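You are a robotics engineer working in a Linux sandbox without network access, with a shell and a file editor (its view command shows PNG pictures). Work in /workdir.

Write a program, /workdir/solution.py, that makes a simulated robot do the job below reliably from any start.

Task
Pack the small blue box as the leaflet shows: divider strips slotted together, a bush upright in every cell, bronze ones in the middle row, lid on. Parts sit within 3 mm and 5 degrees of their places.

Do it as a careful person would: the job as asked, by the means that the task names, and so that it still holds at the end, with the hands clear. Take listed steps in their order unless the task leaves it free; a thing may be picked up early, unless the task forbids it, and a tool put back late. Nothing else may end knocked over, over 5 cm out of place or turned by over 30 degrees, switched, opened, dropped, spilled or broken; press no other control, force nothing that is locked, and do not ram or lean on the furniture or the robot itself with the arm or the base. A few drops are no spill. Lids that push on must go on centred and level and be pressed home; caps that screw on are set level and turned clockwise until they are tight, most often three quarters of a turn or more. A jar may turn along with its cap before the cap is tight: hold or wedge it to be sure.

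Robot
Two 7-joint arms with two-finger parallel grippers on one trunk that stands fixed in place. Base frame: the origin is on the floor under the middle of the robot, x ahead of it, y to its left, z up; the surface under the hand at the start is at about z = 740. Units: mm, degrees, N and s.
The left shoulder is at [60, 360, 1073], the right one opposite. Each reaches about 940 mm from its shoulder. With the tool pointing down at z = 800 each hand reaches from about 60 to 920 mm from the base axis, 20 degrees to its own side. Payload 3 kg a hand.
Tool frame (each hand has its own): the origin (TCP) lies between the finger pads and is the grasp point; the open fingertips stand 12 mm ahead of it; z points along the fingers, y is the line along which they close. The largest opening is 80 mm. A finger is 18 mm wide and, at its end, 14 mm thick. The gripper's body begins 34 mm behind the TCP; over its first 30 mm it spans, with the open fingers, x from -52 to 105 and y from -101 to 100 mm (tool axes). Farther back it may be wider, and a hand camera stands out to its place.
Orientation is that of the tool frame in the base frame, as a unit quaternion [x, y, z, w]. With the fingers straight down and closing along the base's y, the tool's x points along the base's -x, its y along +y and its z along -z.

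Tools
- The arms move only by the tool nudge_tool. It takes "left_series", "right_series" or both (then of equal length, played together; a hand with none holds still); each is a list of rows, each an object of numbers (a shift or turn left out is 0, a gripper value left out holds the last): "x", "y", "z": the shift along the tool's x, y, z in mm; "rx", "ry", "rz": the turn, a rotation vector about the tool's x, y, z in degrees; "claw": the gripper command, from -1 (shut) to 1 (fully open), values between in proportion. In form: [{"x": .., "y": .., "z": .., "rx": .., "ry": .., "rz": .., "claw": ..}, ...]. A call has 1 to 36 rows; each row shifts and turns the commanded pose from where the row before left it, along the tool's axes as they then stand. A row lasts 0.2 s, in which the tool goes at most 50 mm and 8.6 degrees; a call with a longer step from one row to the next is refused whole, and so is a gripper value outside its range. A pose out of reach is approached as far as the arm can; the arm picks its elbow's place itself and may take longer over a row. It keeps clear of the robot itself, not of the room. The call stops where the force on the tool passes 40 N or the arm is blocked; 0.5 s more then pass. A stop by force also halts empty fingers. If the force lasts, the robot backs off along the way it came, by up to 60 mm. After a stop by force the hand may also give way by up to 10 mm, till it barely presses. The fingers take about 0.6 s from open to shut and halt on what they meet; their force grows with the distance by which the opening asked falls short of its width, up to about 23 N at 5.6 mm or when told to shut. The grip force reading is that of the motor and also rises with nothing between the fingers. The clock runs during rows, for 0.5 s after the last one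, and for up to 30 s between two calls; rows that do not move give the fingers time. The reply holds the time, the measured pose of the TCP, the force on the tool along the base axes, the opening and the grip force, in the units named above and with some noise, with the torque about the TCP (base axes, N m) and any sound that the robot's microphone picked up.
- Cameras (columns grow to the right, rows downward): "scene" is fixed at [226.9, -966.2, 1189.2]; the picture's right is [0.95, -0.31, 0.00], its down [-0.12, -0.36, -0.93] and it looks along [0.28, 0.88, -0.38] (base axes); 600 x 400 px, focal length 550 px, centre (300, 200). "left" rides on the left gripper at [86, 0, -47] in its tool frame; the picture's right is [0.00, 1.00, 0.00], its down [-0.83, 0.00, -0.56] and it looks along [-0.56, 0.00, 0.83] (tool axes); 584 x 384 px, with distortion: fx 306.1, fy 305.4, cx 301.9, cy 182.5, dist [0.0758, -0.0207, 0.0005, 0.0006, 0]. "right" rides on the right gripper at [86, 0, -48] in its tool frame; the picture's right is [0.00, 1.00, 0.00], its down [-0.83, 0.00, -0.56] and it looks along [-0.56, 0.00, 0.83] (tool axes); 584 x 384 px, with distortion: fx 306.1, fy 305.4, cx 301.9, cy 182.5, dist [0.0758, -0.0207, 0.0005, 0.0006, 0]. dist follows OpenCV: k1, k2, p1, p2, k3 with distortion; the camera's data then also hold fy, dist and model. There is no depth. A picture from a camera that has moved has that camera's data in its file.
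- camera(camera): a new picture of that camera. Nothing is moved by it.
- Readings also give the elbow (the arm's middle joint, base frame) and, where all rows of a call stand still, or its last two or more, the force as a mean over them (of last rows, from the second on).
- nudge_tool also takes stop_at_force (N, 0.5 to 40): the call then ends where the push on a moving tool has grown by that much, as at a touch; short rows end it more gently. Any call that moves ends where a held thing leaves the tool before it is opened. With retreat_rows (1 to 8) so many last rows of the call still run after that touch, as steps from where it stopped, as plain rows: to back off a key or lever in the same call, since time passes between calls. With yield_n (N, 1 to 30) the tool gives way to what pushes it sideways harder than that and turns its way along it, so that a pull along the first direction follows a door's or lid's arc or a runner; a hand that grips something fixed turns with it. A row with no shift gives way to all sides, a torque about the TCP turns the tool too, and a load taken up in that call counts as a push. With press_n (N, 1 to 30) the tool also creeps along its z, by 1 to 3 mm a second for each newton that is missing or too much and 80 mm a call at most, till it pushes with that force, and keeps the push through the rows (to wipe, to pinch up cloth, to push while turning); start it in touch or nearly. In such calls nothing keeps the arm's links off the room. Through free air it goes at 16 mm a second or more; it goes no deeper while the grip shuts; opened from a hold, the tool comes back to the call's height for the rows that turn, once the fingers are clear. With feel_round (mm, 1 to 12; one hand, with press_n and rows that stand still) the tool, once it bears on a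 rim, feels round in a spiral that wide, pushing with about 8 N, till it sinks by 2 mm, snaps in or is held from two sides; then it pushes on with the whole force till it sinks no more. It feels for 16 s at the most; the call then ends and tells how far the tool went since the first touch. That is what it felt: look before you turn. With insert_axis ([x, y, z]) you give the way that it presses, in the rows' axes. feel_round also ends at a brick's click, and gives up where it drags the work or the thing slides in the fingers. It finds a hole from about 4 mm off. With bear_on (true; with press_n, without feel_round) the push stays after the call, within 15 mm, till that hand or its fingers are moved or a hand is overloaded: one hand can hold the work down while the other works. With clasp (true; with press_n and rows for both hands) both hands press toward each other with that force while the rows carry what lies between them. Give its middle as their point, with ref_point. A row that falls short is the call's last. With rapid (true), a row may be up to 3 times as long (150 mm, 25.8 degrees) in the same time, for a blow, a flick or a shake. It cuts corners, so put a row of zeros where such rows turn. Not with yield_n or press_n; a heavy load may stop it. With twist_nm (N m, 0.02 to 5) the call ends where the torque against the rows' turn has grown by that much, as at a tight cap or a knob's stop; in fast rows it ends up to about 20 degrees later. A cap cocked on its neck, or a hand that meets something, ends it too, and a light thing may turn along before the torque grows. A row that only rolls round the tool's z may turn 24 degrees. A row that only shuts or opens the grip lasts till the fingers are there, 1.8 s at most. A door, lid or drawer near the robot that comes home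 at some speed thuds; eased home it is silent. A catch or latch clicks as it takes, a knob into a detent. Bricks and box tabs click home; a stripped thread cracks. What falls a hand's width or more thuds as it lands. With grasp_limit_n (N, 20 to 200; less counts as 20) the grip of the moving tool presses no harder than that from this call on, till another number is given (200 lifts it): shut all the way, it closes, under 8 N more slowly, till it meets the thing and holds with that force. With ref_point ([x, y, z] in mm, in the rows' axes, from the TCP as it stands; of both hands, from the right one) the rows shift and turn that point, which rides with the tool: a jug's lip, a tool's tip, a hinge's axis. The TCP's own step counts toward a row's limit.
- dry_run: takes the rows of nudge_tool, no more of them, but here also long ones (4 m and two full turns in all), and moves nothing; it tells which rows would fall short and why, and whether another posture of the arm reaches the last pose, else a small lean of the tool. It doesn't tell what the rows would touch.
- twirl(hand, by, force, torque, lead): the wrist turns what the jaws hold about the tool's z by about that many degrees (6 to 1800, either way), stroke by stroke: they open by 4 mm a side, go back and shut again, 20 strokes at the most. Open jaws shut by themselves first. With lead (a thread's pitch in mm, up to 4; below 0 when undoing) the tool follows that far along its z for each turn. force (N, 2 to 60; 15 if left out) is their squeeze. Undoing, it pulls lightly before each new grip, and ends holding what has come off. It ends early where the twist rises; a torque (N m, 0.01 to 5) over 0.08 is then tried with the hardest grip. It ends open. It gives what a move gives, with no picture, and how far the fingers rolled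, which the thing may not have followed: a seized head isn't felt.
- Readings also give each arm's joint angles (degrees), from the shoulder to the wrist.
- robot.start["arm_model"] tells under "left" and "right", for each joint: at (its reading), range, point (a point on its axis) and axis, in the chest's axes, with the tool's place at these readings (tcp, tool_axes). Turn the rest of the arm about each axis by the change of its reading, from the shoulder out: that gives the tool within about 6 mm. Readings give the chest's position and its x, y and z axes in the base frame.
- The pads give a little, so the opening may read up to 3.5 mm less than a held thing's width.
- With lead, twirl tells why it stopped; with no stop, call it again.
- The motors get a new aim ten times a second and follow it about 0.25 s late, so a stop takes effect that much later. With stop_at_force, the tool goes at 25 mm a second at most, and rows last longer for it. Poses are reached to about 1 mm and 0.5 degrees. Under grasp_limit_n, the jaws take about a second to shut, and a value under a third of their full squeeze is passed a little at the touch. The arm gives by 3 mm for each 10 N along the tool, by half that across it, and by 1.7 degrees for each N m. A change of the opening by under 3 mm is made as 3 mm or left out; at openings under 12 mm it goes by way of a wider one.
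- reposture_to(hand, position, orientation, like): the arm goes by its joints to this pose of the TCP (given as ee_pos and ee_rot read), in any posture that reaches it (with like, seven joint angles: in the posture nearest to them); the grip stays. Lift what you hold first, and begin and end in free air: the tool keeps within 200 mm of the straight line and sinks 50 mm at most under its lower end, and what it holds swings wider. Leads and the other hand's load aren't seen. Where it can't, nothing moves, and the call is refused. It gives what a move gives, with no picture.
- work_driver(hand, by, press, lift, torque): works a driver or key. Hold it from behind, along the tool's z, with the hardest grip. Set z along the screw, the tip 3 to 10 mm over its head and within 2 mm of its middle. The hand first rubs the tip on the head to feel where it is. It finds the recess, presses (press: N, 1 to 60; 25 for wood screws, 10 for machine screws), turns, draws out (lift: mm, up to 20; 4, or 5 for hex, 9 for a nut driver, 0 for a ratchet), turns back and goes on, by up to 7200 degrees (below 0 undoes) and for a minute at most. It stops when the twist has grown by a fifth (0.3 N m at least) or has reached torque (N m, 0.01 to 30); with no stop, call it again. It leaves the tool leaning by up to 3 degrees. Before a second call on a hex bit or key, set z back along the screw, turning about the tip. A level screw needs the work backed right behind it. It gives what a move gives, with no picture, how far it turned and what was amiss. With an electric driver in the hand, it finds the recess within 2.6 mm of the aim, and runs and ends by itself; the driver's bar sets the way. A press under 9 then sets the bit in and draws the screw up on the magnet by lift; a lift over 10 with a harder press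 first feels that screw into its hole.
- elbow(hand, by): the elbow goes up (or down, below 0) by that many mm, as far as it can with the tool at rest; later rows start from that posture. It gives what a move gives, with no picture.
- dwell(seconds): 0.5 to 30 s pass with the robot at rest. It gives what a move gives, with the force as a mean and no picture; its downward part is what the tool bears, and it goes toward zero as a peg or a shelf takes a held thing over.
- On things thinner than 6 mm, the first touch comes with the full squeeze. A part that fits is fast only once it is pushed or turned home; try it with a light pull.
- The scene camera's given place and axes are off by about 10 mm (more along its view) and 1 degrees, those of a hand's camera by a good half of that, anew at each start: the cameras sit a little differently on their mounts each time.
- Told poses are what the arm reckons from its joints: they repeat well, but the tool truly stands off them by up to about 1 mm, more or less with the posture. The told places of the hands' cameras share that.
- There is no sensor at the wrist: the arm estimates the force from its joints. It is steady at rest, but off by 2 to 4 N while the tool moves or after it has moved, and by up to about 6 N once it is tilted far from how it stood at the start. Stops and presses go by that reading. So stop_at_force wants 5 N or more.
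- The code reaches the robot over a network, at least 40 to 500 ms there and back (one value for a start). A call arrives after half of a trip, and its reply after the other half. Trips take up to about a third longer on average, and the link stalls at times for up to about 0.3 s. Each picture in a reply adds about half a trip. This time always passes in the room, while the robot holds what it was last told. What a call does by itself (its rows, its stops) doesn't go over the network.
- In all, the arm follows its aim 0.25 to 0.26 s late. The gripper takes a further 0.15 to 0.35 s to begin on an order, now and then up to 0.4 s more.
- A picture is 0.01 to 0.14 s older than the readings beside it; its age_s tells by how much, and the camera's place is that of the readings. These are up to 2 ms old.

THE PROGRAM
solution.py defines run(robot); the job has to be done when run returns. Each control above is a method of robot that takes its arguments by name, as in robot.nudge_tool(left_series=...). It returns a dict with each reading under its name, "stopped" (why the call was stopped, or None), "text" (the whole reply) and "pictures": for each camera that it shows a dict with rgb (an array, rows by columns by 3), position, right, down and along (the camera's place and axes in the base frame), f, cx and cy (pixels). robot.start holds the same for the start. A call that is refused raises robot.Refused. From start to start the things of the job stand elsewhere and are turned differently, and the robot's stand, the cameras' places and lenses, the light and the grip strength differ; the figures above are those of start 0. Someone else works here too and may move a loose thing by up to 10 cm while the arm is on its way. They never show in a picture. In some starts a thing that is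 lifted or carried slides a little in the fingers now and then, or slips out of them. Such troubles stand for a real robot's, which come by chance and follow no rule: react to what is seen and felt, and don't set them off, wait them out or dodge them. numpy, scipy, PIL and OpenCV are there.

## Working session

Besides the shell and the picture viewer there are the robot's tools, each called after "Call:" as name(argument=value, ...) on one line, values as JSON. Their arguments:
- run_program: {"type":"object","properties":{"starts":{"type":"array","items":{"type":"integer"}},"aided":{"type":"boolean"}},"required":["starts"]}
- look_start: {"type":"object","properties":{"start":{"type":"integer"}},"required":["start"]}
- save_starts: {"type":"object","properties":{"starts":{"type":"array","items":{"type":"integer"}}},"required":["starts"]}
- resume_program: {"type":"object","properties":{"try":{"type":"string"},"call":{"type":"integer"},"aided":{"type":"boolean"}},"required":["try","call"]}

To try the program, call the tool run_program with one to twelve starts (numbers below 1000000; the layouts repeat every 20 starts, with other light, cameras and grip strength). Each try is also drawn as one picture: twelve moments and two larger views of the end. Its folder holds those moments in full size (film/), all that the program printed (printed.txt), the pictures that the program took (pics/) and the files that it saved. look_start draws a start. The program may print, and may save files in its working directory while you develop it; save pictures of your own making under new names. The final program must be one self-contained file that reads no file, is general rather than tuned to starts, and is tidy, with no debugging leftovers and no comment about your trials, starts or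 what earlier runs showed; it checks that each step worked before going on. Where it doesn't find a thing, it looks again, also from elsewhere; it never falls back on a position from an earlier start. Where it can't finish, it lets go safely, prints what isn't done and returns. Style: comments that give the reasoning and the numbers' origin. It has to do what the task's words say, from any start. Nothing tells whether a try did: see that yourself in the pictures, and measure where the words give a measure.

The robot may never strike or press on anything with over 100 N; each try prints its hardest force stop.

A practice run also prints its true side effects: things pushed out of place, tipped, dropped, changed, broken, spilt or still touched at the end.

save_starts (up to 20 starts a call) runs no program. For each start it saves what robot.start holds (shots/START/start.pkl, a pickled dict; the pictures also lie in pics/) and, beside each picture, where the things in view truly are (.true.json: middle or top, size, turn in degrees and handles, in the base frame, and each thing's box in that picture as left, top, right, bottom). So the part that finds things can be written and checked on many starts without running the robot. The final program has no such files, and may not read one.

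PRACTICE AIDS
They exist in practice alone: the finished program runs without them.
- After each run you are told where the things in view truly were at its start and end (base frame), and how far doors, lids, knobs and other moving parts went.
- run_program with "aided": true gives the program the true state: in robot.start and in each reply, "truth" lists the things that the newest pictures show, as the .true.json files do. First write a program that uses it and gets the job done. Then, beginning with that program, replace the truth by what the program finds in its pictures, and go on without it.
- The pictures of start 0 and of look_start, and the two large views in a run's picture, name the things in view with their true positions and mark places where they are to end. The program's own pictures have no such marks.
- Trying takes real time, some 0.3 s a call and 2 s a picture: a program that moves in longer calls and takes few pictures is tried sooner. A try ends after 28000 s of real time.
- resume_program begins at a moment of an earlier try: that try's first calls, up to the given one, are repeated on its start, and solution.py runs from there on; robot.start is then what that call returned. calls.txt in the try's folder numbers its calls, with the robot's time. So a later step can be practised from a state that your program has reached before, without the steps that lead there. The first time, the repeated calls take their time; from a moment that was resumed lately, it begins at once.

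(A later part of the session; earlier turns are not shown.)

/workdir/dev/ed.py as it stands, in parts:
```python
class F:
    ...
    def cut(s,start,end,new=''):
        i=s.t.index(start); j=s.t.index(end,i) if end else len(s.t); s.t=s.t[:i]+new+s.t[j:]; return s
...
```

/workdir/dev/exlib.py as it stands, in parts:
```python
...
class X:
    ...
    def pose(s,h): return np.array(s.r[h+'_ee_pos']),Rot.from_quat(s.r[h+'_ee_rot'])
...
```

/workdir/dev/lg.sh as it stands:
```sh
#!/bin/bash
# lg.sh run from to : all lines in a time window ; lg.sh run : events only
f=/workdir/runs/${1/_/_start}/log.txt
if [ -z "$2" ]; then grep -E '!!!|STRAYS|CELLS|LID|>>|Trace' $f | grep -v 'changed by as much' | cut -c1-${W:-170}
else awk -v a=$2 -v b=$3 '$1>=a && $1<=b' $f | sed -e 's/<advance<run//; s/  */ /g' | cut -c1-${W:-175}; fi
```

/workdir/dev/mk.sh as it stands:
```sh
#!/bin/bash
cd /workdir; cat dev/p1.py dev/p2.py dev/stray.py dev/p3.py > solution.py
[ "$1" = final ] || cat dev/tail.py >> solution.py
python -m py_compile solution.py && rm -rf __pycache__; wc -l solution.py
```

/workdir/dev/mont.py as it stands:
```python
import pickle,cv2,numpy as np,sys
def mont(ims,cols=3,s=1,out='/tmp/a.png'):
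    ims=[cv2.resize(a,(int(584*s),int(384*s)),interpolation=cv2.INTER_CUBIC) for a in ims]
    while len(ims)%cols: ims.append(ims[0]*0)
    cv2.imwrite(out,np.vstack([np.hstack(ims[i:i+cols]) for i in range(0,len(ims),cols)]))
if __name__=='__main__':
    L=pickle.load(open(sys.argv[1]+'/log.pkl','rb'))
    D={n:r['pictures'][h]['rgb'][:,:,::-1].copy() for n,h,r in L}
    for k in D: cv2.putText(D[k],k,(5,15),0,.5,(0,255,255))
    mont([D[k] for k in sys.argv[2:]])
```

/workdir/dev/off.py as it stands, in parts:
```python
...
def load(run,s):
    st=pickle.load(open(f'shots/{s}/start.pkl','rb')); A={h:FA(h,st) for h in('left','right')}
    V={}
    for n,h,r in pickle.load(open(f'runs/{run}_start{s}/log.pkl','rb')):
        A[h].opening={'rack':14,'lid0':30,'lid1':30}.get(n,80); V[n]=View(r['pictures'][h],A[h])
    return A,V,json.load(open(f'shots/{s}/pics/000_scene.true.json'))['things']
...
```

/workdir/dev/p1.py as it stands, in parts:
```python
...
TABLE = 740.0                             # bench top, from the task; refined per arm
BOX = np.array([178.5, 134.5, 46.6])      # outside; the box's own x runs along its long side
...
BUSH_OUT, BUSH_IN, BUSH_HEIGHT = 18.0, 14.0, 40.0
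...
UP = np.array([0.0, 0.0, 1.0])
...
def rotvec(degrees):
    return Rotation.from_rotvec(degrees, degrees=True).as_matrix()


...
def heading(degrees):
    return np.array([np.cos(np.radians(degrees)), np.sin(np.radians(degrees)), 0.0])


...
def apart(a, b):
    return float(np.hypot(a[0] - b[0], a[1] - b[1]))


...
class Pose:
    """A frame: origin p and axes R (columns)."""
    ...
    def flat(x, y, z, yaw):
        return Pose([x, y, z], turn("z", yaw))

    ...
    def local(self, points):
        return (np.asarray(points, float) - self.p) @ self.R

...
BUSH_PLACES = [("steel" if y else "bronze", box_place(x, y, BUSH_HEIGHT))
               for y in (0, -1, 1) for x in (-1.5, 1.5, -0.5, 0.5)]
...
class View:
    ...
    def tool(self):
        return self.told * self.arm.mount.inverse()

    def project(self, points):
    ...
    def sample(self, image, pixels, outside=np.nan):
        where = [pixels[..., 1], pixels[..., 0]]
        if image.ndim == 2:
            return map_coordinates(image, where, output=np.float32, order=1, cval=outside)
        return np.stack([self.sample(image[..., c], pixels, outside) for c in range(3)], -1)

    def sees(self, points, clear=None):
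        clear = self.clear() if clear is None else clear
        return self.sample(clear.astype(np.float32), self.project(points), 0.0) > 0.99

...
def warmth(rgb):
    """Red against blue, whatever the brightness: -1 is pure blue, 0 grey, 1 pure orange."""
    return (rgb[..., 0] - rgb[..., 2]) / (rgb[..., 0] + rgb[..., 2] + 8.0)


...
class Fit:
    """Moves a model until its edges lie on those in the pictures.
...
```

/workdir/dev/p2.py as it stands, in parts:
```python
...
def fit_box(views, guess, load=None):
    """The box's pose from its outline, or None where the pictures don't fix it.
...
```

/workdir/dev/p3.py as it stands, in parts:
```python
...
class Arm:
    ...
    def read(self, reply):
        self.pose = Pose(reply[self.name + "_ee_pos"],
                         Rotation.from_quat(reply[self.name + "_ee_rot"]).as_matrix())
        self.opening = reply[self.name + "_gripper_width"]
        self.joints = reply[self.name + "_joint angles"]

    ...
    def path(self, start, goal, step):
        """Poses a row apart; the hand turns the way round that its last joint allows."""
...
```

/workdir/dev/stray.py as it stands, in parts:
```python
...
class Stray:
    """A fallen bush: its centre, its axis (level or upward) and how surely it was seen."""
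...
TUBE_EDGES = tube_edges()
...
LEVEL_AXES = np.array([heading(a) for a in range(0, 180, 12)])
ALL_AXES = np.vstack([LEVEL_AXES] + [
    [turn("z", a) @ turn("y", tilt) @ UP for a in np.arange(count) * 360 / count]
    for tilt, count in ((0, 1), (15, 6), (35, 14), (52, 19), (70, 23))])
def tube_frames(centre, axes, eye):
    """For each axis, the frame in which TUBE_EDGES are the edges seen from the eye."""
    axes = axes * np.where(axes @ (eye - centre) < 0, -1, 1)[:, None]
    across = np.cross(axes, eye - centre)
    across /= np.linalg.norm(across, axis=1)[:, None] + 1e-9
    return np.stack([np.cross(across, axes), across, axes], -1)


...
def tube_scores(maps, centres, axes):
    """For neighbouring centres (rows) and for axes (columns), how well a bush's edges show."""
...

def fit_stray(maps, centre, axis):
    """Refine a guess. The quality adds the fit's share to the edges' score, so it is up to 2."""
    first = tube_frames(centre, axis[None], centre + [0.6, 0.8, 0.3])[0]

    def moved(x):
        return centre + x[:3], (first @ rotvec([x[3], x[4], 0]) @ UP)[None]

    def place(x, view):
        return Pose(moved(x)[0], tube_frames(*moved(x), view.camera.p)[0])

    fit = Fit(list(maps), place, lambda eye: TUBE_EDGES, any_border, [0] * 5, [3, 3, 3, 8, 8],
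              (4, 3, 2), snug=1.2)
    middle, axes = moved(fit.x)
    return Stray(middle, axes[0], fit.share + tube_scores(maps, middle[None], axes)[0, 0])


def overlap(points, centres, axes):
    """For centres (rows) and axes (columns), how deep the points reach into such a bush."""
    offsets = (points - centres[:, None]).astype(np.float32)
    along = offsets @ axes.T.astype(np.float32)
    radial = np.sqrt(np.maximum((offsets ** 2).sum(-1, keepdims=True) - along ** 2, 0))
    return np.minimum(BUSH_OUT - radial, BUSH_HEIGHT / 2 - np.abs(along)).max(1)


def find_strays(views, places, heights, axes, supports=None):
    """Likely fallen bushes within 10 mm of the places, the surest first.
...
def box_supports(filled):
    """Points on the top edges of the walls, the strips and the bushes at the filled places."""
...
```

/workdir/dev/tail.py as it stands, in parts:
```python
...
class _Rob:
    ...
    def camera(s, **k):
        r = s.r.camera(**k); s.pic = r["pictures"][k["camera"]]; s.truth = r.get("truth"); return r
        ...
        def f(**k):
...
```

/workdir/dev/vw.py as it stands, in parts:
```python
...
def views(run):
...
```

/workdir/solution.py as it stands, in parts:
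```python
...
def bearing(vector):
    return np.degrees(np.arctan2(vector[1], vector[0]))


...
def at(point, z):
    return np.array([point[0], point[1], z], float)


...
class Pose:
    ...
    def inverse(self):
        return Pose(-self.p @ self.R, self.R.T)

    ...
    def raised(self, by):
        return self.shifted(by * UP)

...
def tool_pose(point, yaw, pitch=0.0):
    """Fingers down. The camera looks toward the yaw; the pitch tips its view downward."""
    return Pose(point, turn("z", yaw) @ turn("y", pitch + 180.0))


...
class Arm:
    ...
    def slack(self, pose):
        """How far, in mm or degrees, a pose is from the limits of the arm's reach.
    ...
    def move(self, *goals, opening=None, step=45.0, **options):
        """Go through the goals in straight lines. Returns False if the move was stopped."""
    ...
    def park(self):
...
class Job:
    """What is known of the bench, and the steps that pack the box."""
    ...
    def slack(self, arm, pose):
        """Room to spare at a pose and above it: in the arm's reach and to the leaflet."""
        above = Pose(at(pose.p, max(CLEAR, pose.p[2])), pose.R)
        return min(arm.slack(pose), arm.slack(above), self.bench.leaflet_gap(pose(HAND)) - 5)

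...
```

View /tmp/a.png

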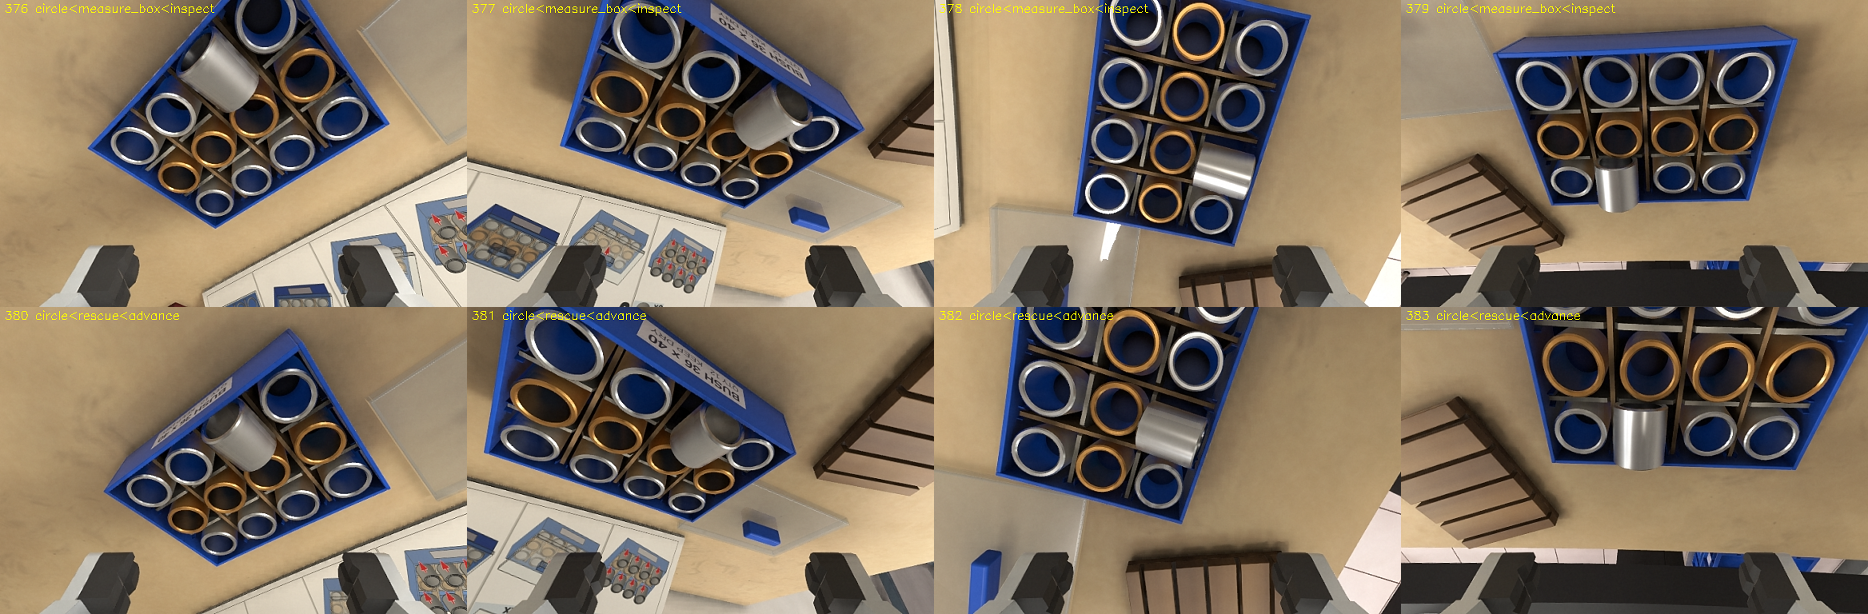

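```bash
cd /workdir; cat > dev/t28.py <<'E'
exec(open('dev/vw.py').read())
import glob
from multiprocessing import Pool
def groups(V):
    G=[]
    for v in V:
        if v.who.startswith(('circle<measure_box<inspect','circle<rescue')):
            if G and G[-1][-1].i==v.i-1 and G[-1][-1].who==v.who: G[-1].append(v)
            else: G.append([v])
    return G
def work(run):
    V=views(run); out=[]
    for n,g in enumerate(groups(V)[1:]):
        T={}
        for v in g:
            for t in v.truth: T[(t['name'],tuple(np.round(np.array(t['centre'])/5)))]=t
        T=list(T.values()); bx=[t for t in T if 'box' in t['name']]
        if not bx or sum('strip' in t['name'] and t['centre'][2]<761 and apart(t['centre'],bx[0]['centre'])<60 for t in T)<5: continue
        box=Pose.flat(*bx[0]['centre'][:2],740,bx[0]['yaw'])
        B=[t for t in T if 'bush' in t['name']]
        inb=lambda t:(np.abs(box.local(t['centre']))[:2]<BOX[:2]/2).all()
        st=[t for t in B if (3<t['tilt']<177 or t['centre'][2]>766)]
        onbox=[t for t in st if inb(t)]
        if g[0].who.startswith('circle<rescue'):
            pts=[];
            for v in g: pts.append((v.camera.p,v.tool.R@np.array([-0.48,0,0.877])))
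            c=np.mean([p+170*d for p,d in pts],0)
            places=[c+[x,y,0] for x in (-16,0,16) for y in (-16,0,16)]
        else:
            if not onbox and n%3: continue
            places=[box([x,y,0]) for x in range(-80,81,20) for y in range(-60,61,20)]
        fb=fit_box(g,box) or box
        filled=[p for _,p in BUSH_PLACES if any(apart(t['centre'],fb(p.p))<6 and t not in st for t in B)]
        over=[p for p in places if (np.abs(fb.local(p))[:2]<BOX[:2]/2).all()]
        S=find_strays(g,over,fb.p[2]+np.arange(40,66,4),ALL_AXES,fb(box_supports(filled)))
        S+=find_strays(g,[p for p in places if (np.abs(fb.local(p))[:2]>BOX[:2]/2+8).any()],[TABLE+BUSH_OUT],LEVEL_AXES)
        out.append((run,[v.i for v in g],g[0].who,[(s.centre,s.axis,s.quality) for s in S],st,len(filled)))
    return out
runs=[os.path.basename(r) for r in sorted(glob.glob('runs/013_*'))]
with Pool(2) as p: R=sum(p.map(work,runs,1),[])
pickle.dump(R,open('/tmp/cand.pkl','wb')); print(len(R))
E
time python dev/t28.py
```

```text
83
real	3m50.795s
user	7m0.066s
sys	0m7.210s
```

```bash
cd /workdir; cat > dev/t29.py <<'E'
exec(open('dev/vw.py').read())
R=pickle.load(open('/tmp/cand.pkl','rb')); VV={}
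def feats(vs,c,a):
    bl,ro=[],[]
    for v in vs:
        fr=tube_frames(c,a[None],v.camera.p)[0]
        P=c+np.array([[BUSH_OUT*heading(d)+z*UP for z in range(-16,17,2)] for d in range(-60,61,10)])@fr.T
        e=(v.camera.p-c); e/=np.linalg.norm(e); side=np.sqrt(1-(e@a)**2)
        if side<0.5 or not v.sees(P).all(): continue
        up=P[...,2]>c[2]-5
        if up.mean()<.3: continue
        col=v.sample(v.rgb,v.project(P)); L=np.log(col+15)
        d=np.abs(np.diff(L,axis=1)).max(-1); u=up[:,1:]&up[:,:-1]
        bl.append((warmth(col)<-.25)[up].mean()); ro.append(np.minimum(d[u],.3).mean())
    return (np.mean(bl),np.mean(ro),np.min(ro),len(ro)) if ro else (0,0,0,0)
rows=[]
for run,ii,who,S,st,nf in R:
    if run not in VV: VV={run:views(run)}
    vs=[VV[run][i] for i in ii]
    done=[]
    for c,a,q in sorted(S,key=lambda s:-s[2]):
        if q<1.05 or any(np.linalg.norm(c-d)<3 for d in done): continue
        done.append(c)
        near=[t for t in st if np.linalg.norm(c-t['centre'])<25]
        tilt=np.degrees(np.arccos(min(1,a[2])))
        ok=any(np.linalg.norm(c-t['centre'])<3.5 and abs(min(t['tilt'],180-t['tilt'])-tilt)<9 for t in near)
        rows.append((ok,bool(near),q,*feats(vs,c,a),tilt,c[2],nf,run,ii[0],who[7:12]))
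pickle.dump(rows,open('/tmp/rows.pkl','wb'))
print('TRUE');
for r in rows:
    if r[0]: print(np.array(r[2:10],float),*r[10:])
print('FALSE',len(rows))
for r in sorted([r for r in rows if not r[0]],key=lambda r:-(r[2]-3*r[4]))[:30]: print(r[1],np.array(r[2:10],float),*r[10:])
F=np.array([r[2:10] for r in rows if not r[1]],float); print(np.percentile(F,[0,5,50,95,100],axis=0))
E
time python dev/t29.py
```

```text
TRUE
[  1.56   0.     0.04   0.02   4.    88.56 758.29   0.  ] 013_start20 57 rescu
[  1.64   0.     0.02   0.02   4.    89.84 758.15   0.  ] 013_start20 77 rescu
[  1.51   0.     0.02   0.02   4.    89.52 758.18   1.  ] 013_start20 117 rescu
[  1.53   0.     0.01   0.01   4.    88.3  758.41   5.  ] 013_start20 241 rescu
[  1.57   0.     0.01   0.01   4.    89.69 758.82   6.  ] 013_start20 281 rescu
[  1.62   0.     0.01   0.01   4.    89.54 758.44   6.  ] 013_start20 301 rescu
[  1.46   0.01   0.02   0.02   4.    67.57 788.5    8.  ] 013_start20 357 measu
[  1.41   0.     0.02   0.01   4.    71.9  785.96   9.  ] 013_start20 376 measu
[  1.23   0.01   0.03   0.02   4.    72.23 786.89   9.  ] 013_start20 380 rescu
[  1.23   0.01   0.03   0.02   4.    68.62 787.09   9.  ] 013_start20 396 measu
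[  1.24   0.     0.03   0.02   4.    69.95 784.83   8.  ] 013_start20 412 measu
[  1.25   0.     0.03   0.02   4.    71.33 784.6    9.  ] 013_start20 431 measu
[  1.29   0.01   0.03   0.02   4.    71.4  786.82   9.  ] 013_start20 447 measu
[  1.22   0.     0.04   0.03   4.    70.64 784.33   9.  ] 013_start20 463 measu
[  1.42   0.     0.02   0.02   4.    71.95 785.36   9.  ] 013_start20 479 measu
[  1.3    0.     0.02   0.02   4.    71.14 786.96   9.  ] 013_start20 495 measu
[  1.15   0.01   0.04   0.03   4.    69.19 784.39   9.  ] 013_start20 511 measu
[  1.28   0.     0.02   0.02   4.    71.13 784.82   9.  ] 013_start20 527 measu
[  1.69   0.02   0.02   0.02   3.    56.62 785.64   2.  ] 013_start21 76 measu
[  1.69   0.07   0.02   0.02   4.    56.41 786.22   2.  ] 013_start21 80 rescu
[  1.7    0.01   0.03   0.03   4.    32.82 786.66   5.  ] 013_start21 156 measu
[  1.72   0.03   0.03   0.03   3.    32.58 786.34   5.  ] 013_start21 160 rescu
[  1.76   0.01   0.03   0.03   3.     0.1  803.44   8.  ] 013_start21 302 measu
[  1.68   0.01   0.04   0.04   1.     0.67 803.37   8.  ] 013_start21 306 rescu
[  1.71   0.02   0.04   0.03   3.    52.93 782.07   2.  ] 013_start23 93 measu
[  1.7    0.04   0.04   0.03   4.    53.09 782.22   2.  ] 013_start23 97 rescu
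[  1.68   0.     0.03   0.03   4.    89.31 758.23   2.  ] 013_start23 117 rescu
[  1.72   0.08   0.03   0.02   3.     0.25 803.57   5.  ] 013_start23 159 measu
[  1.32   0.11   0.03   0.03   2.     8.87 803.99   5.  ] 013_start23 159 measu
[  1.71   0.01   0.03   0.03   1.     0.44 803.81   5.  ] 013_start23 163 rescu
[  1.56   0.     0.02   0.01   4.    89.28 758.15   6.  ] 013_start23 206 rescu
[  1.48   0.     0.02   0.01   4.    88.24 758.26   6.  ] 013_start23 226 rescu
[  1.75   0.01   0.03   0.02   3.     0.4  804.     8.  ] 013_start23 268 measu
[  1.72   0.     0.03   0.03   1.     0.35 803.76   8.  ] 013_start23 272 rescu
[  1.72   0.     0.03   0.03   4.    89.54 758.4    0.  ] 013_start27 57 rescu
[  1.8    0.04   0.03   0.03   4.    52.6  788.71   2.  ] 013_start27 96 measu
[  1.84   0.02   0.03   0.02   4.    52.73 788.49   2.  ] 013_start27 100 rescu
[  1.75   0.04   0.03   0.03   4.    40.02 788.14   5.  ] 013_start27 142 measu
[  1.82   0.03   0.03   0.02   4.    39.72 788.23   5.  ] 013_start27 146 rescu
[  1.55   0.15   0.04   0.03   4.    89.58 757.61   7.  ] 013_start27 189 rescu
[  1.6    0.     0.02   0.02   4.    89.91 757.93   7.  ] 013_start27 209 rescu
[  1.35   0.     0.01   0.01   4.    87.88 758.33   0.  ] 013_start30 57 rescu
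[  1.58   0.     0.02   0.01   4.    89.77 758.13   2.  ] 013_start30 100 rescu
[  1.54   0.     0.02   0.01   4.    89.4  757.9    5.  ] 013_start30 180 rescu
[  1.5    0.     0.02   0.01   4.    89.22 757.94   9.  ] 013_start30 249 rescu
[  1.53   0.     0.01   0.01   4.    88.07 758.42   9.  ] 013_start30 286 rescu
[  1.48   0.     0.02   0.02   4.    89.52 758.31   0.  ] 013_start33 57 rescu
[  1.51   0.     0.02   0.02   4.    89.9  758.55   0.  ] 013_start33 77 rescu
[  1.52   0.     0.02   0.02   4.    87.91 758.52   0.  ] 013_start33 117 rescu
[  1.54   0.     0.02   0.02   4.    89.4  758.5    0.  ] 013_start33 137 rescu
[  1.5    0.     0.02   0.02   4.    88.46 757.69   0.  ] 013_start33 177 rescu
[  1.48   0.     0.02   0.02   4.    89.85 757.78   0.  ] 013_start33 197 rescu
FALSE 426
False [  1.49   0.     0.02   0.02   4.    89.3  758.21   6.  ] 013_start21 240 rescu
False [  1.37   0.     0.02   0.02   4.    88.87 757.51   6.  ] 013_start21 260 rescu
True [  1.26   0.01   0.03   0.02   4.    67.96 787.43   9.  ] 013_start20 543 measu
True [  1.32   0.03   0.07   0.06   2.    35.01 804.08   8.  ] 013_start27 255 rescu
False [  1.41   0.5    0.11   0.09   4.    86.63 779.43   2.  ] 013_start23 133 measu
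False [  1.15   0.     0.02   0.02   4.    88.54 757.15   6.  ] 013_start21 260 rescu
True [  1.29   0.08   0.07   0.06   2.    12.53 803.9    5.  ] 013_start23 159 measu
False [  1.35   0.71   0.09   0.09   4.    87.08 778.33   3.  ] 013_start30 136 measu
True [  1.14   0.     0.03   0.02   4.    88.39 758.65   0.  ] 013_start33 197 rescu
True [  1.26   0.05   0.06   0.04   3.    33.31 805.3    8.  ] 013_start27 251 measu
True [  1.26   0.06   0.07   0.06   2.    12.28 804.43   8.  ] 013_start23 268 measu
True [  1.11   0.     0.02   0.02   4.    88.28 757.99   6.  ] 013_start20 301 rescu
False [  1.37   0.73   0.11   0.09   4.    87.57 782.47   2.  ] 013_start23 133 measu
False [  1.33   0.68   0.1    0.09   4.    89.89 777.6    2.  ] 013_start30 96 measu
True [  1.1    0.     0.03   0.02   4.    89.87 758.9    0.  ] 013_start33 137 rescu
False [  1.29   0.98   0.09   0.07   2.    74.54 780.12   2.  ] 013_start21 76 measu
False [  1.31   0.86   0.1    0.09   3.    87.35 780.6    2.  ] 013_start23 133 measu
False [  1.3    0.67   0.1    0.09   4.    86.18 779.66   3.  ] 013_start30 136 measu
False [  1.12   0.     0.04   0.03   4.    88.85 758.07   6.  ] 013_start21 240 rescu
True [  1.16   0.1    0.06   0.04   4.    53.49 788.37   2.  ] 013_start27 100 rescu
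True [  1.07   0.     0.03   0.02   4.    87.51 759.15   0.  ] 013_start33 117 rescu
False [  1.33   0.69   0.11   0.09   4.    87.69 780.6    2.  ] 013_start23 133 measu
True [  1.06   0.     0.03   0.02   4.    87.65 758.47   0.  ] 013_start33 177 rescu
True [  1.07   0.     0.03   0.02   4.    89.72 758.39   0.  ] 013_start33 77 rescu
True [  1.22   0.03   0.08   0.07   2.    14.72 803.96   8.  ] 013_start21 306 rescu
False [  1.26   0.84   0.09   0.08   4.    89.1  781.54   2.  ] 013_start30 96 measu
True [  1.12   0.09   0.05   0.04   4.    56.4  788.88   2.  ] 013_start21 80 rescu
True [  1.06   0.     0.03   0.02   4.    89.81 757.5    0.  ] 013_start33 197 rescu
True [  1.18   0.16   0.07   0.05   2.    12.54 804.94   5.  ] 013_start23 163 rescu
True [  1.11   0.01   0.05   0.03   4.    71.87 784.1    9.  ] 013_start20 463 measu
[[  1.05   0.     0.02   0.02   1.    14.18 757.15   0.  ]
 [  1.06   0.18   0.1    0.08   3.    51.99 778.79   0.  ]
 [  1.13   0.56   0.13   0.11   4.    72.06 780.6    5.  ]
 [  1.3    0.92   0.19   0.18   4.    89.64 800.63   9.  ]
 [  1.49   0.98   0.21   0.2    4.    90.   805.35  10.  ]]
real	0m14.190s
user	0m13.938s
sys	0m0.416s
```

```bash
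cd /workdir; dev/lg.sh 013_27 | sed 's/np.float64//g' | tail -12; python - <<'E'
import pickle
for run,ii,who,S,st,nf in pickle.load(open('/tmp/cand.pkl','rb')):
    if (run,ii[0]) in (('013_start27',251),('013_start27',255),('013_start21',240),('013_start20',543)): print(run,ii,st,[(c.round(),a.round(2),round(q,2)) for c,a,q in sorted(S,key=lambda s:-s[2])[:2]])
E
python dev/vw.py 013_27:255,256,257,258
```

```text
1118.9 STRAYS 63 []
1163.8 STRAYS 9 [((1.6), 598, -168, 758, 89)]
1238.7 CELLS b0.7 b1.1 b1.7 b1.0 s0.9 s0.4 s0.8 - - - - -
1338.0 !!! Setback TEST DROP box
1387.5 CELLS b0.6 b3.0 b1.6 - s0.9 s0.4 s0.8 s0.4 s0.4 s1.4 - -
1387.5 STRAYS 84 []
1387.5 STRAYS 63 [((1.49), 569, -14, 800, 30)]
1424.1 STRAYS 9 [((1.49), 566, -13, 802, 33)]
1502.0 CELLS b0.6 b2.6 b1.7 b1.2 s0.9 s0.4 s0.8 s0.4 s0.4 s1.5 - -
1588.4 CELLS b0.5 - b1.7 b1.2 s0.9 s0.5 s0.9 s0.3 s0.4 s1.4 - -
1689.6 CELLS b0.6 b1.5 b1.7 b1.0 s0.8 s0.7 s0.8 s0.3 s0.5 s1.5 s1.1 s0.9
1737.9 LID True P[ 0.6 -0.9 -0.2] r[ 0.2 -0.  -0.3]
013_start20 [543, 544, 545, 546] [{'name': 'steel bush', 'centre': [500.0, 46.0, 785.0], 'size': [36.0, 36.0, 40.0], 'yaw': 89.0, 'tilt': 77, 'foot_top_z': [761.0, 809.0]}] [(array([497.,  46., 787.]), array([-0.92, -0.09,  0.38]), np.float64(1.26)), (array([582.,   2., 779.]), array([-0.01, -0.94,  0.33]), np.float64(1.17))]
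013_start21 [240, 241, 242, 243] [] [(array([ 475., -308.,  758.]), array([ 0.98, -0.22,  0.01]), np.float64(1.49)), (array([ 474., -312.,  758.]), array([ 0.98, -0.22,  0.02]), np.float64(1.12))]
013_start27 [251, 252, 253, 254] [{'name': 'steel bush', 'centre': [569.0, -14.0, 801.0], 'size': [36.0, 36.0, 40.0], 'yaw': 3.0, 'tilt': 27, 'foot_top_z': [775.0, 827.0]}] [(array([564., -14., 805.]), array([0.55, 0.01, 0.84]), np.float64(1.26)), (array([460.,  17., 781.]), array([ 0.11, -0.99,  0.05]), np.float64(1.21))]
013_start27 [255, 256, 257, 258] [{'name': 'steel bush', 'centre': [569.0, -14.0, 801.0], 'size': [36.0, 36.0, 40.0], 'yaw': 3.0, 'tilt': 27, 'foot_top_z': [775.0, 827.0]}] [(array([567., -12., 804.]), array([ 0.57, -0.02,  0.82]), np.float64(1.32)), (array([567.,  -8., 803.]), array([ 0.52, -0.2 ,  0.83]), np.float64(1.11))]
```

View /tmp/a.png

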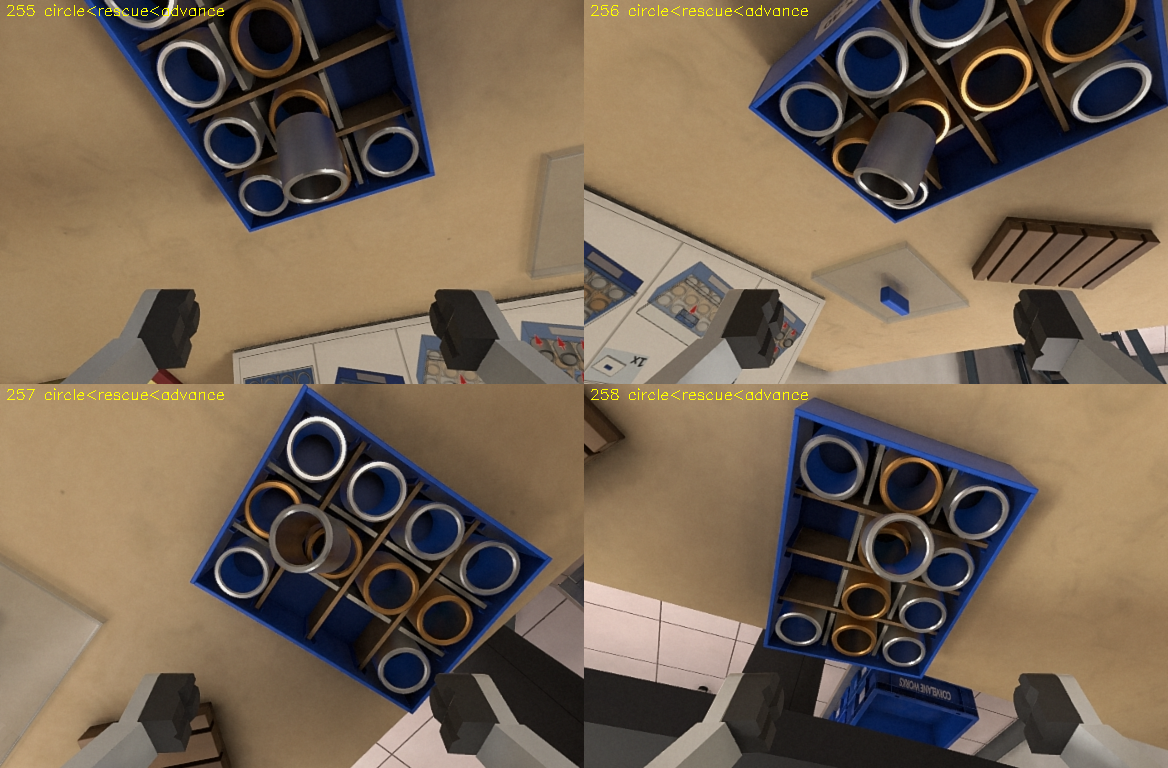

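```bash
cd /workdir; cp dev/stray.py dev/stray_old.py; python - <<'E'
exec(open('/workdir/dev/ed.py').read())
with F('stray.py') as f:
    f.cut('def fit_stray(', 'def overlap(', '''def roughness(views, centre, axis):
    """How much the colour changes along the upper side of a supposed bush, for each 2 mm.

    A real one is smooth that way (under 0.05), unlike the strips and rims in the box (over 0.09).
    """
    side = np.array([[BUSH_OUT * heading(d) + z * UP for z in range(-16, 17, 2)]
                     for d in range(-60, 61, 10)])
    means = []
    for view in views:
        frame, eye = tube_frames(centre, axis[None], view.camera.p)[0], view.camera.p - centre
        points = centre + side @ frame.T
        upper = points[:, 1:, 2] > centre[2] - 5
        if eye @ frame[:, 0] > 0.5 * np.linalg.norm(eye) and upper.mean() > 0.3:
            colours = np.log(view.sample(view.rgb, view.project(points), 0.0) + 15)
            means.append(np.abs(np.diff(colours, axis=1)).max(-1).clip(0, 0.3)[upper].mean())
    return np.median(means) if means else 0.0


def fit_stray(maps, centre, axis):
    """Refine a guess. The quality adds the fit's share to the edges' score, so it is up to 2."""
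    shifts = np.stack(np.meshgrid(*[np.arange(-2, 3)] * 3), -1).reshape(-1, 3)
    leans = rotvec([[x, y, 0] for x in range(-8, 9, 4) for y in range(-8, 9, 4)]) @ UP
    for step in (2.0, 1.5, 1.0):
        first = tube_frames(centre, axis[None], centre + [0.6, 0.8, 0.3])[0]
        scores = tube_scores(maps, centre + step * shifts, leans @ first.T)
        row, column = np.unravel_index(scores.argmax(), scores.shape)
        centre, axis = centre + step * shifts[row], first @ leans[column]
    first = tube_frames(centre, axis[None], centre + [0.6, 0.8, 0.3])[0]

    def moved(x):
        return centre + x[:3], (first @ rotvec([x[3], x[4], 0]) @ UP)[None]

    def place(x, view):
        return Pose(moved(x)[0], tube_frames(*moved(x), view.camera.p)[0])

    fit = Fit(list(maps), place, lambda eye: TUBE_EDGES, any_border, [0] * 5, [3, 3, 3, 8, 8],
              (3, 2), snug=1.2)
    middle, axes = moved(fit.x)
    quality = fit.share + tube_scores(maps, middle[None], axes)[0, 0]
    return Stray(middle, axes[0], quality * (roughness(maps, middle, axes[0]) < 0.06))


''')
E
cat dev/ed.py; time python dev/t28.py; cat > dev/t30.py <<'E'
import pickle,numpy as np
np.set_printoptions(precision=2,suppress=True,linewidth=170)
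for run,ii,who,S,st,nf in pickle.load(open('/tmp/cand.pkl','rb')):
    S=sorted(S,key=lambda s:-s[2]); 
    near=lambda s:[t for t in st if np.linalg.norm(s[0]-t['centre'])<25]
    T=[s for s in S if near(s)]; Fa=[s for s in S if not near(s) and s[2]>0]
    o=''
    if T:
        c,a,q=T[0]; t=near(T[0])[0]; o='q %.2f z %d err %s tilt %d/%d'%(q,c[2],(c-t['centre']).round(1),np.degrees(np.arccos(min(1,a[2]))),min(t['tilt'],180-t['tilt']))
    elif any(t['centre'][2]>766 for t in st): o='MISSED %s'%st
    if Fa and Fa[0][2]>.9: o+='  FALSE %.2f %s'%(Fa[0][2],Fa[0][0].round())
    if o: print(run[9:],ii[0],who[7:12],o)
E
python dev/t30.py
```

```text
class F:
    def __init__(s,p): s.p='/workdir/dev/'+p; s.t=open(s.p).read()
    def sub(s,a,b):
        assert s.t.count(a)==1,(s.t.count(a),a); s.t=s.t.replace(a,b); return s
    def cut(s,start,end,new=''):
        i=s.t.index(start); j=s.t.index(end,i) if end else len(s.t); s.t=s.t[:i]+new+s.t[j:]; return s
    def __enter__(s): return s
    def __exit__(s,e,*a):
        if e is None: open(s.p,'w').write(s.t)
83
20 57 rescu q 1.55 z 758 err [ 0.9 -0.2  0.2] tilt 87/90
20 77 rescu q 1.68 z 758 err [0.5 0.7 0.1] tilt 89/90
20 117 rescu q 1.63 z 758 err [0.3 1.1 0.8] tilt 88/90
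20 241 rescu q 1.47 z 758 err [0.6 1.  0.4] tilt 89/90
20 281 rescu q 1.62 z 758 err [0.3 0.3 0.6] tilt 89/90
20 301 rescu q 1.60 z 758 err [0.8 0.8 0.4] tilt 89/90
20 357 measu q 1.62 z 789 err [-0.   0.5  1.2] tilt 63/64
20 376 measu q 1.62 z 785 err [1.  0.7 0.4] tilt 78/76
20 380 rescu q 1.58 z 785 err [0.5 1.  0.8] tilt 75/76
20 396 measu q 1.73 z 785 err [0.6 0.5 0.1] tilt 76/76
20 412 measu q 1.64 z 785 err [0.3 0.7 0.8] tilt 74/76
20 431 measu q 1.62 z 785 err [0.5 0.8 0.7] tilt 78/77
20 447 measu q 1.72 z 785 err [-0.4  0.9  0.1] tilt 76/77
20 463 measu q 1.61 z 786 err [-0.6  0.7  1.1] tilt 75/77
20 479 measu q 1.60 z 785 err [-0.1  0.7  0.1] tilt 78/77
20 495 measu q 1.69 z 785 err [0.1 0.8 0.9] tilt 76/77
20 511 measu q 1.61 z 785 err [-1.   0.7  0.8] tilt 74/77
20 527 measu q 1.65 z 785 err [0.2 0.9 0.5] tilt 79/77
20 543 measu q 1.70 z 785 err [-0.4  0.6  0.1] tilt 75/77
21 76 measu q 1.76 z 785 err [-0.2 -0.3 -0. ] tilt 57/58
21 80 rescu q 1.72 z 785 err [-0.3 -0.4 -0.1] tilt 57/58
21 156 measu q 1.83 z 786 err [-0.5  0.2 -0.6] tilt 32/32
21 160 rescu q 1.80 z 786 err [-0.4  0.3 -0.8] tilt 32/32
21 240 rescu   FALSE 1.49 [ 476. -308.  758.]
21 260 rescu   FALSE 1.56 [ 506. -249.  758.]
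21 302 measu q 1.78 z 803 err [-0.4  0.3 -0.6] tilt 0/0  FALSE 1.18 [557.   3. 771.]
21 306 rescu q 1.71 z 803 err [-0.2  0.3 -0.7] tilt 0/0
23 93 measu q 1.72 z 782 err [-0.6 -0.4  0.2] tilt 52/53
23 97 rescu q 1.73 z 782 err [-0.8 -0.3  0.5] tilt 52/53
23 117 rescu q 1.66 z 758 err [-0.7  0.3  0.3] tilt 88/90
23 159 measu q 1.72 z 803 err [-1.4  0.5 -0.4] tilt 0/0
23 163 rescu q 1.71 z 803 err [-1.4  0.5 -0.2] tilt 0/0
23 206 rescu q 1.57 z 758 err [-0.7  0.1  0.1] tilt 89/90
23 226 rescu q 1.49 z 758 err [-0.9 -0.   0.2] tilt 88/90
23 268 measu q 1.75 z 804 err [-1.2  0.2  0. ] tilt 0/0
23 272 rescu q 1.73 z 803 err [-1.2  0.2 -0.2] tilt 0/0
27 57 rescu q 1.72 z 758 err [0.3 0.5 0.4] tilt 89/90
27 96 measu q 1.76 z 788 err [-0.5  0.5  0.6] tilt 53/53
27 100 rescu q 1.86 z 788 err [-0.4  0.8  0.5] tilt 52/53
27 142 measu q 1.75 z 788 err [0.  1.1 0.2] tilt 40/40
27 146 rescu q 1.80 z 788 err [-0.1  0.9  0.2] tilt 39/40
27 189 rescu q 1.60 z 757 err [-0.2  0.3 -0.5] tilt 88/90
27 209 rescu q 1.60 z 757 err [-0.5  0.4 -0.2] tilt 88/90
27 251 measu q 1.73 z 801 err [-1.   0.4  0.1] tilt 27/27
27 255 rescu q 1.78 z 801 err [-0.8  0.6  0.1] tilt 26/27
30 57 rescu q 1.34 z 758 err [1.4 0.1 0.4] tilt 88/90
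30 100 rescu q 1.58 z 758 err [0.5 0.2 0.1] tilt 89/90
30 180 rescu q 1.55 z 757 err [-0.3  0.  -0.1] tilt 89/90
30 249 rescu q 1.53 z 757 err [ 0.8  0.1 -0.1] tilt 89/90
30 286 rescu q 1.52 z 758 err [0.9 0.1 0.3] tilt 87/90
33 57 rescu q 1.46 z 758 err [1.5 0.8 0.3] tilt 89/90
33 77 rescu q 1.49 z 758 err [0.8 0.2 0.6] tilt 89/90
33 117 rescu q 1.54 z 758 err [1.1 0.9 0.7] tilt 88/90
33 137 rescu q 1.55 z 758 err [ 1.5 -0.1  0.5] tilt 89/90
33 177 rescu q 1.51 z 758 err [0.8 1.  0.1] tilt 88/90
33 197 rescu q 1.51 z 757 err [ 1.4  0.5 -0.2] tilt 89/90
real	4m7.527s
user	7m27.917s
sys	0m7.901s
```

```bash
cd /workdir; cat dev/m1.py | head -60; ls shots | head -3; python - <<'E'
import pickle,numpy as np
s=pickle.load(open('shots/0/start.pkl','rb'))
m=s['arm_model']['right']
print(m if not isinstance(m,dict) else {k:v for k,v in m.items()})
E
```

```text
import sys; sys.path.insert(0,'dev')
from v0 import *
L=pickle.load(open('runs/002_start0/log.pkl','rb'))
V={n:View(r['pictures'][h]) for n,h,r in L}
for v in V.values(): v.cal=np.array([4.162,2.712,-2.663,-0.158,0.244,-0.858,0.001,-0.728,0.596,-0.001])
def rect(v,o,ex,ey,xr,yr,s=8,gain=1,tick=10):
    xs=np.arange(xr[0],xr[1],1/s); ys=np.arange(yr[1],yr[0],-1/s)
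    X=np.array(o)+xs[None,:,None]*np.array(ex)+ys[:,None,None]*np.array(ey)
    u=v.proj(X).astype(np.float32)
    im=np.clip(cv2.remap(v.rgb,u[...,0],u[...,1],cv2.INTER_CUBIC)*gain,0,255).astype(np.uint8)[:,:,::-1].copy()
    for x in range(int(np.ceil(xr[0]/tick))*tick,int(xr[1]),tick):
        c=int((x-xr[0])*s); cv2.line(im,(c,0),(c,8),(0,255,255)); cv2.putText(im,str(x),(c-8,20),0,.4,(0,255,255))
    for y in range(int(np.ceil(yr[0]/tick))*tick,int(yr[1]),tick):
        c=int((yr[1]-y)*s); cv2.line(im,(0,c),(8,c),(0,255,255)); cv2.putText(im,str(y),(10,c+4),0,.4,(0,255,255))
    return im
if __name__=='__main__':
    b=np.array([540.26,17.187,742.23]); R=Rz(-89.186)
    a=rect(V['box3'],b+R@[0,64.5,0],R[:,0],[0,0,1],(-90,90),(-2,52),gain=2)
    a2=rect(V['box2'],b+R@[0,0,46.6],R[:,0],R[:,1],(-90,90),(52,72),gain=2)
    R=Rz(-67); c=np.array([440,223,742.])-[.7,.8,0]
    c1=rect(V['rack3'],c-R[:,1]*1.5,R[:,0],[0,0,1],(-90,90),(0,44))
    c2=rect(V['rack3'],np.array([412,212,742.])-[.7,.8,0]-R[:,1]*1.5,R[:,0],[0,0,1],(-90,90),(0,44),gain=1.5)
    cv2.imwrite('/tmp/a.png',np.vstack([a,a2,c1,c2]))
0
1
10
{'at': [7.7, -24.23, 5.13, 143.95, 2.43, 60.25, 11.2], 'range': [[-164.0, 164.0], [-99.0, 99.0], [-164.0, 164.0], [6.0, 174.0], [-164.0, 164.0], [-33.0, 179.0], [-209.0, 119.0]], 'point': [[60.0, -360.0, 0.0], [60.0, -360.0, 0.0], [-68.5, -377.4, 288.2], [4.8, -360.0, 321.9], [371.2, -284.1, 202.7], [371.2, -284.1, 202.7], [457.5, -267.0, 95.6]], 'axis': [[0.0, 0.0, 1.0], [-0.134, 0.991, 0.0], [-0.4067, -0.055, 0.9119], [-0.2142, 0.9761, -0.0367], [0.8514, 0.1682, -0.4968], [-0.1937, 0.9811, 0.0001], [-0.0006, 0.0, -1.0]], 'slides': [False, False, False, False, False, False, False], 'tcp': [457.4, -267.0, -4.4], 'tool_axes': [[-1.0, 0.0006, 0.0006], [0.0006, 1.0, 0.0],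 [-0.0006, 0.0, -1.0]]}
```

```bash
cd /workdir; dev/mk.sh final; cat >> solution.py <<'E'

def run(robot):
    job = Job(robot); arm = job.right; job.left.park(); arm.park()
    f = open("log.txt", "w")
    for spot in ((400, -200), (420, -450), (560, -250), (560, -480), (680, -150), (690, -400), (450, 50), (620, 80)):
        spot = at(spot, 776); out = []
        for swing in range(-90, 181, 30):
            yaw = bearing(spot - arm.shoulder) + swing
            tool = tool_pose(spot, yaw, 62)
            sl = min(arm.slack(tool), arm.slack(tool.raised(100)))
            if sl < 0: out.append("%d:--" % swing); continue
            arm.move(tool_pose(at(spot, 960), yaw))
            ok = arm.move(tool.raised(170)); e = np.linalg.norm(arm.pose.p - tool.raised(170).p)
            d = arm.aim.inverse() * tool
            r = robot.dry_run(right_series=[dict(x=float(d.p[0]), y=float(d.p[1]), z=float(d.p[2]))])
            print(spot, swing, round(sl), ok, round(e, 1), np.round(arm.joints), r["text"][:300].replace("\n", " | "), file=f, flush=True)
            arm.move(tool_pose(at(spot, 960), yaw))
            if arm.flipped: arm.park()
    arm.park()
E
```

```text
1780 solution.py
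```

Call:
run_program(starts=[0])

```text
start 0: the program ran to its end; ended at 558 s after 262 calls; force stops 0; side effects: none; picture: runs/014_start0/film.png
truly, at the start (base frame, mm): small transit box middle [541.0, 18.0, 763.0], turned -89.0 degrees; long divider strip middle [440.0, 223.0, 762.0], turned -67.0 degrees; long divider strip middle [467.0, 235.0, 762.0], turned -67.0 degrees; short divider strip middle [357.0, 189.0, 762.0], turned -67.0 degrees; short divider strip middle [384.0, 200.0, 762.0], turned -67.0 degrees; short divider strip middle [412.0, 212.0, 762.0], turned -67.0 degrees; steel bush middle [526.0, -200.0, 760.0], turned -59.0 degrees; steel bush middle [417.0, -381.0, 760.0], turned 4.0 degrees; steel bush middle [413.0, -194.0, 760.0], turned -78.0 degrees; steel bush middle [366.0, -302.0, 760.0], turned 67.0 degrees; bronze bush middle [648.0, -426.0, 760.0], turned -71.0 degrees; bronze bush middle [646.0, -488.0, 760.0], turned 110.0 degrees; bronze bush middle [504.0, -449.0, 760.0], turned 62.0 degrees; bronze bush middle [612.0, -186.0, 760.0], turned -92.0 degrees; steel bush middle [687.0, -236.0, 760.0], turned 94.0 degrees; steel bush middle [684.0, -170.0, 760.0], turned 7.0 degrees
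truly, at the end (base frame, mm): small transit box middle [541.0, 18.0, 763.0], turned -89.0 degrees; long divider strip middle [440.0, 223.0, 762.0], turned -67.0 degrees; long divider strip middle [467.0, 235.0, 762.0], turned -67.0 degrees; short divider strip middle [357.0, 189.0, 762.0], turned -67.0 degrees; short divider strip middle [384.0, 200.0, 762.0], turned -67.0 degrees; short divider strip middle [412.0, 212.0, 762.0], turned -67.0 degrees; steel bush middle [526.0, -200.0, 760.0], turned -59.0 degrees; steel bush middle [417.0, -381.0, 760.0], turned 4.0 degrees; steel bush middle [413.0, -194.0, 760.0], turned -78.0 degrees; steel bush middle [366.0, -302.0, 760.0], turned 67.0 degrees; bronze bush middle [648.0, -426.0, 760.0], turned -71.0 degrees; bronze bush middle [646.0, -488.0, 760.0], turned 110.0 degrees; bronze bush middle [504.0, -449.0, 760.0], turned 62.0 degrees; bronze bush middle [612.0, -186.0, 760.0], turned -92.0 degrees; steel bush middle [687.0, -236.0, 760.0], turned 94.0 degrees; steel bush middle [684.0, -170.0, 760.0], turned 7.0 degrees
```

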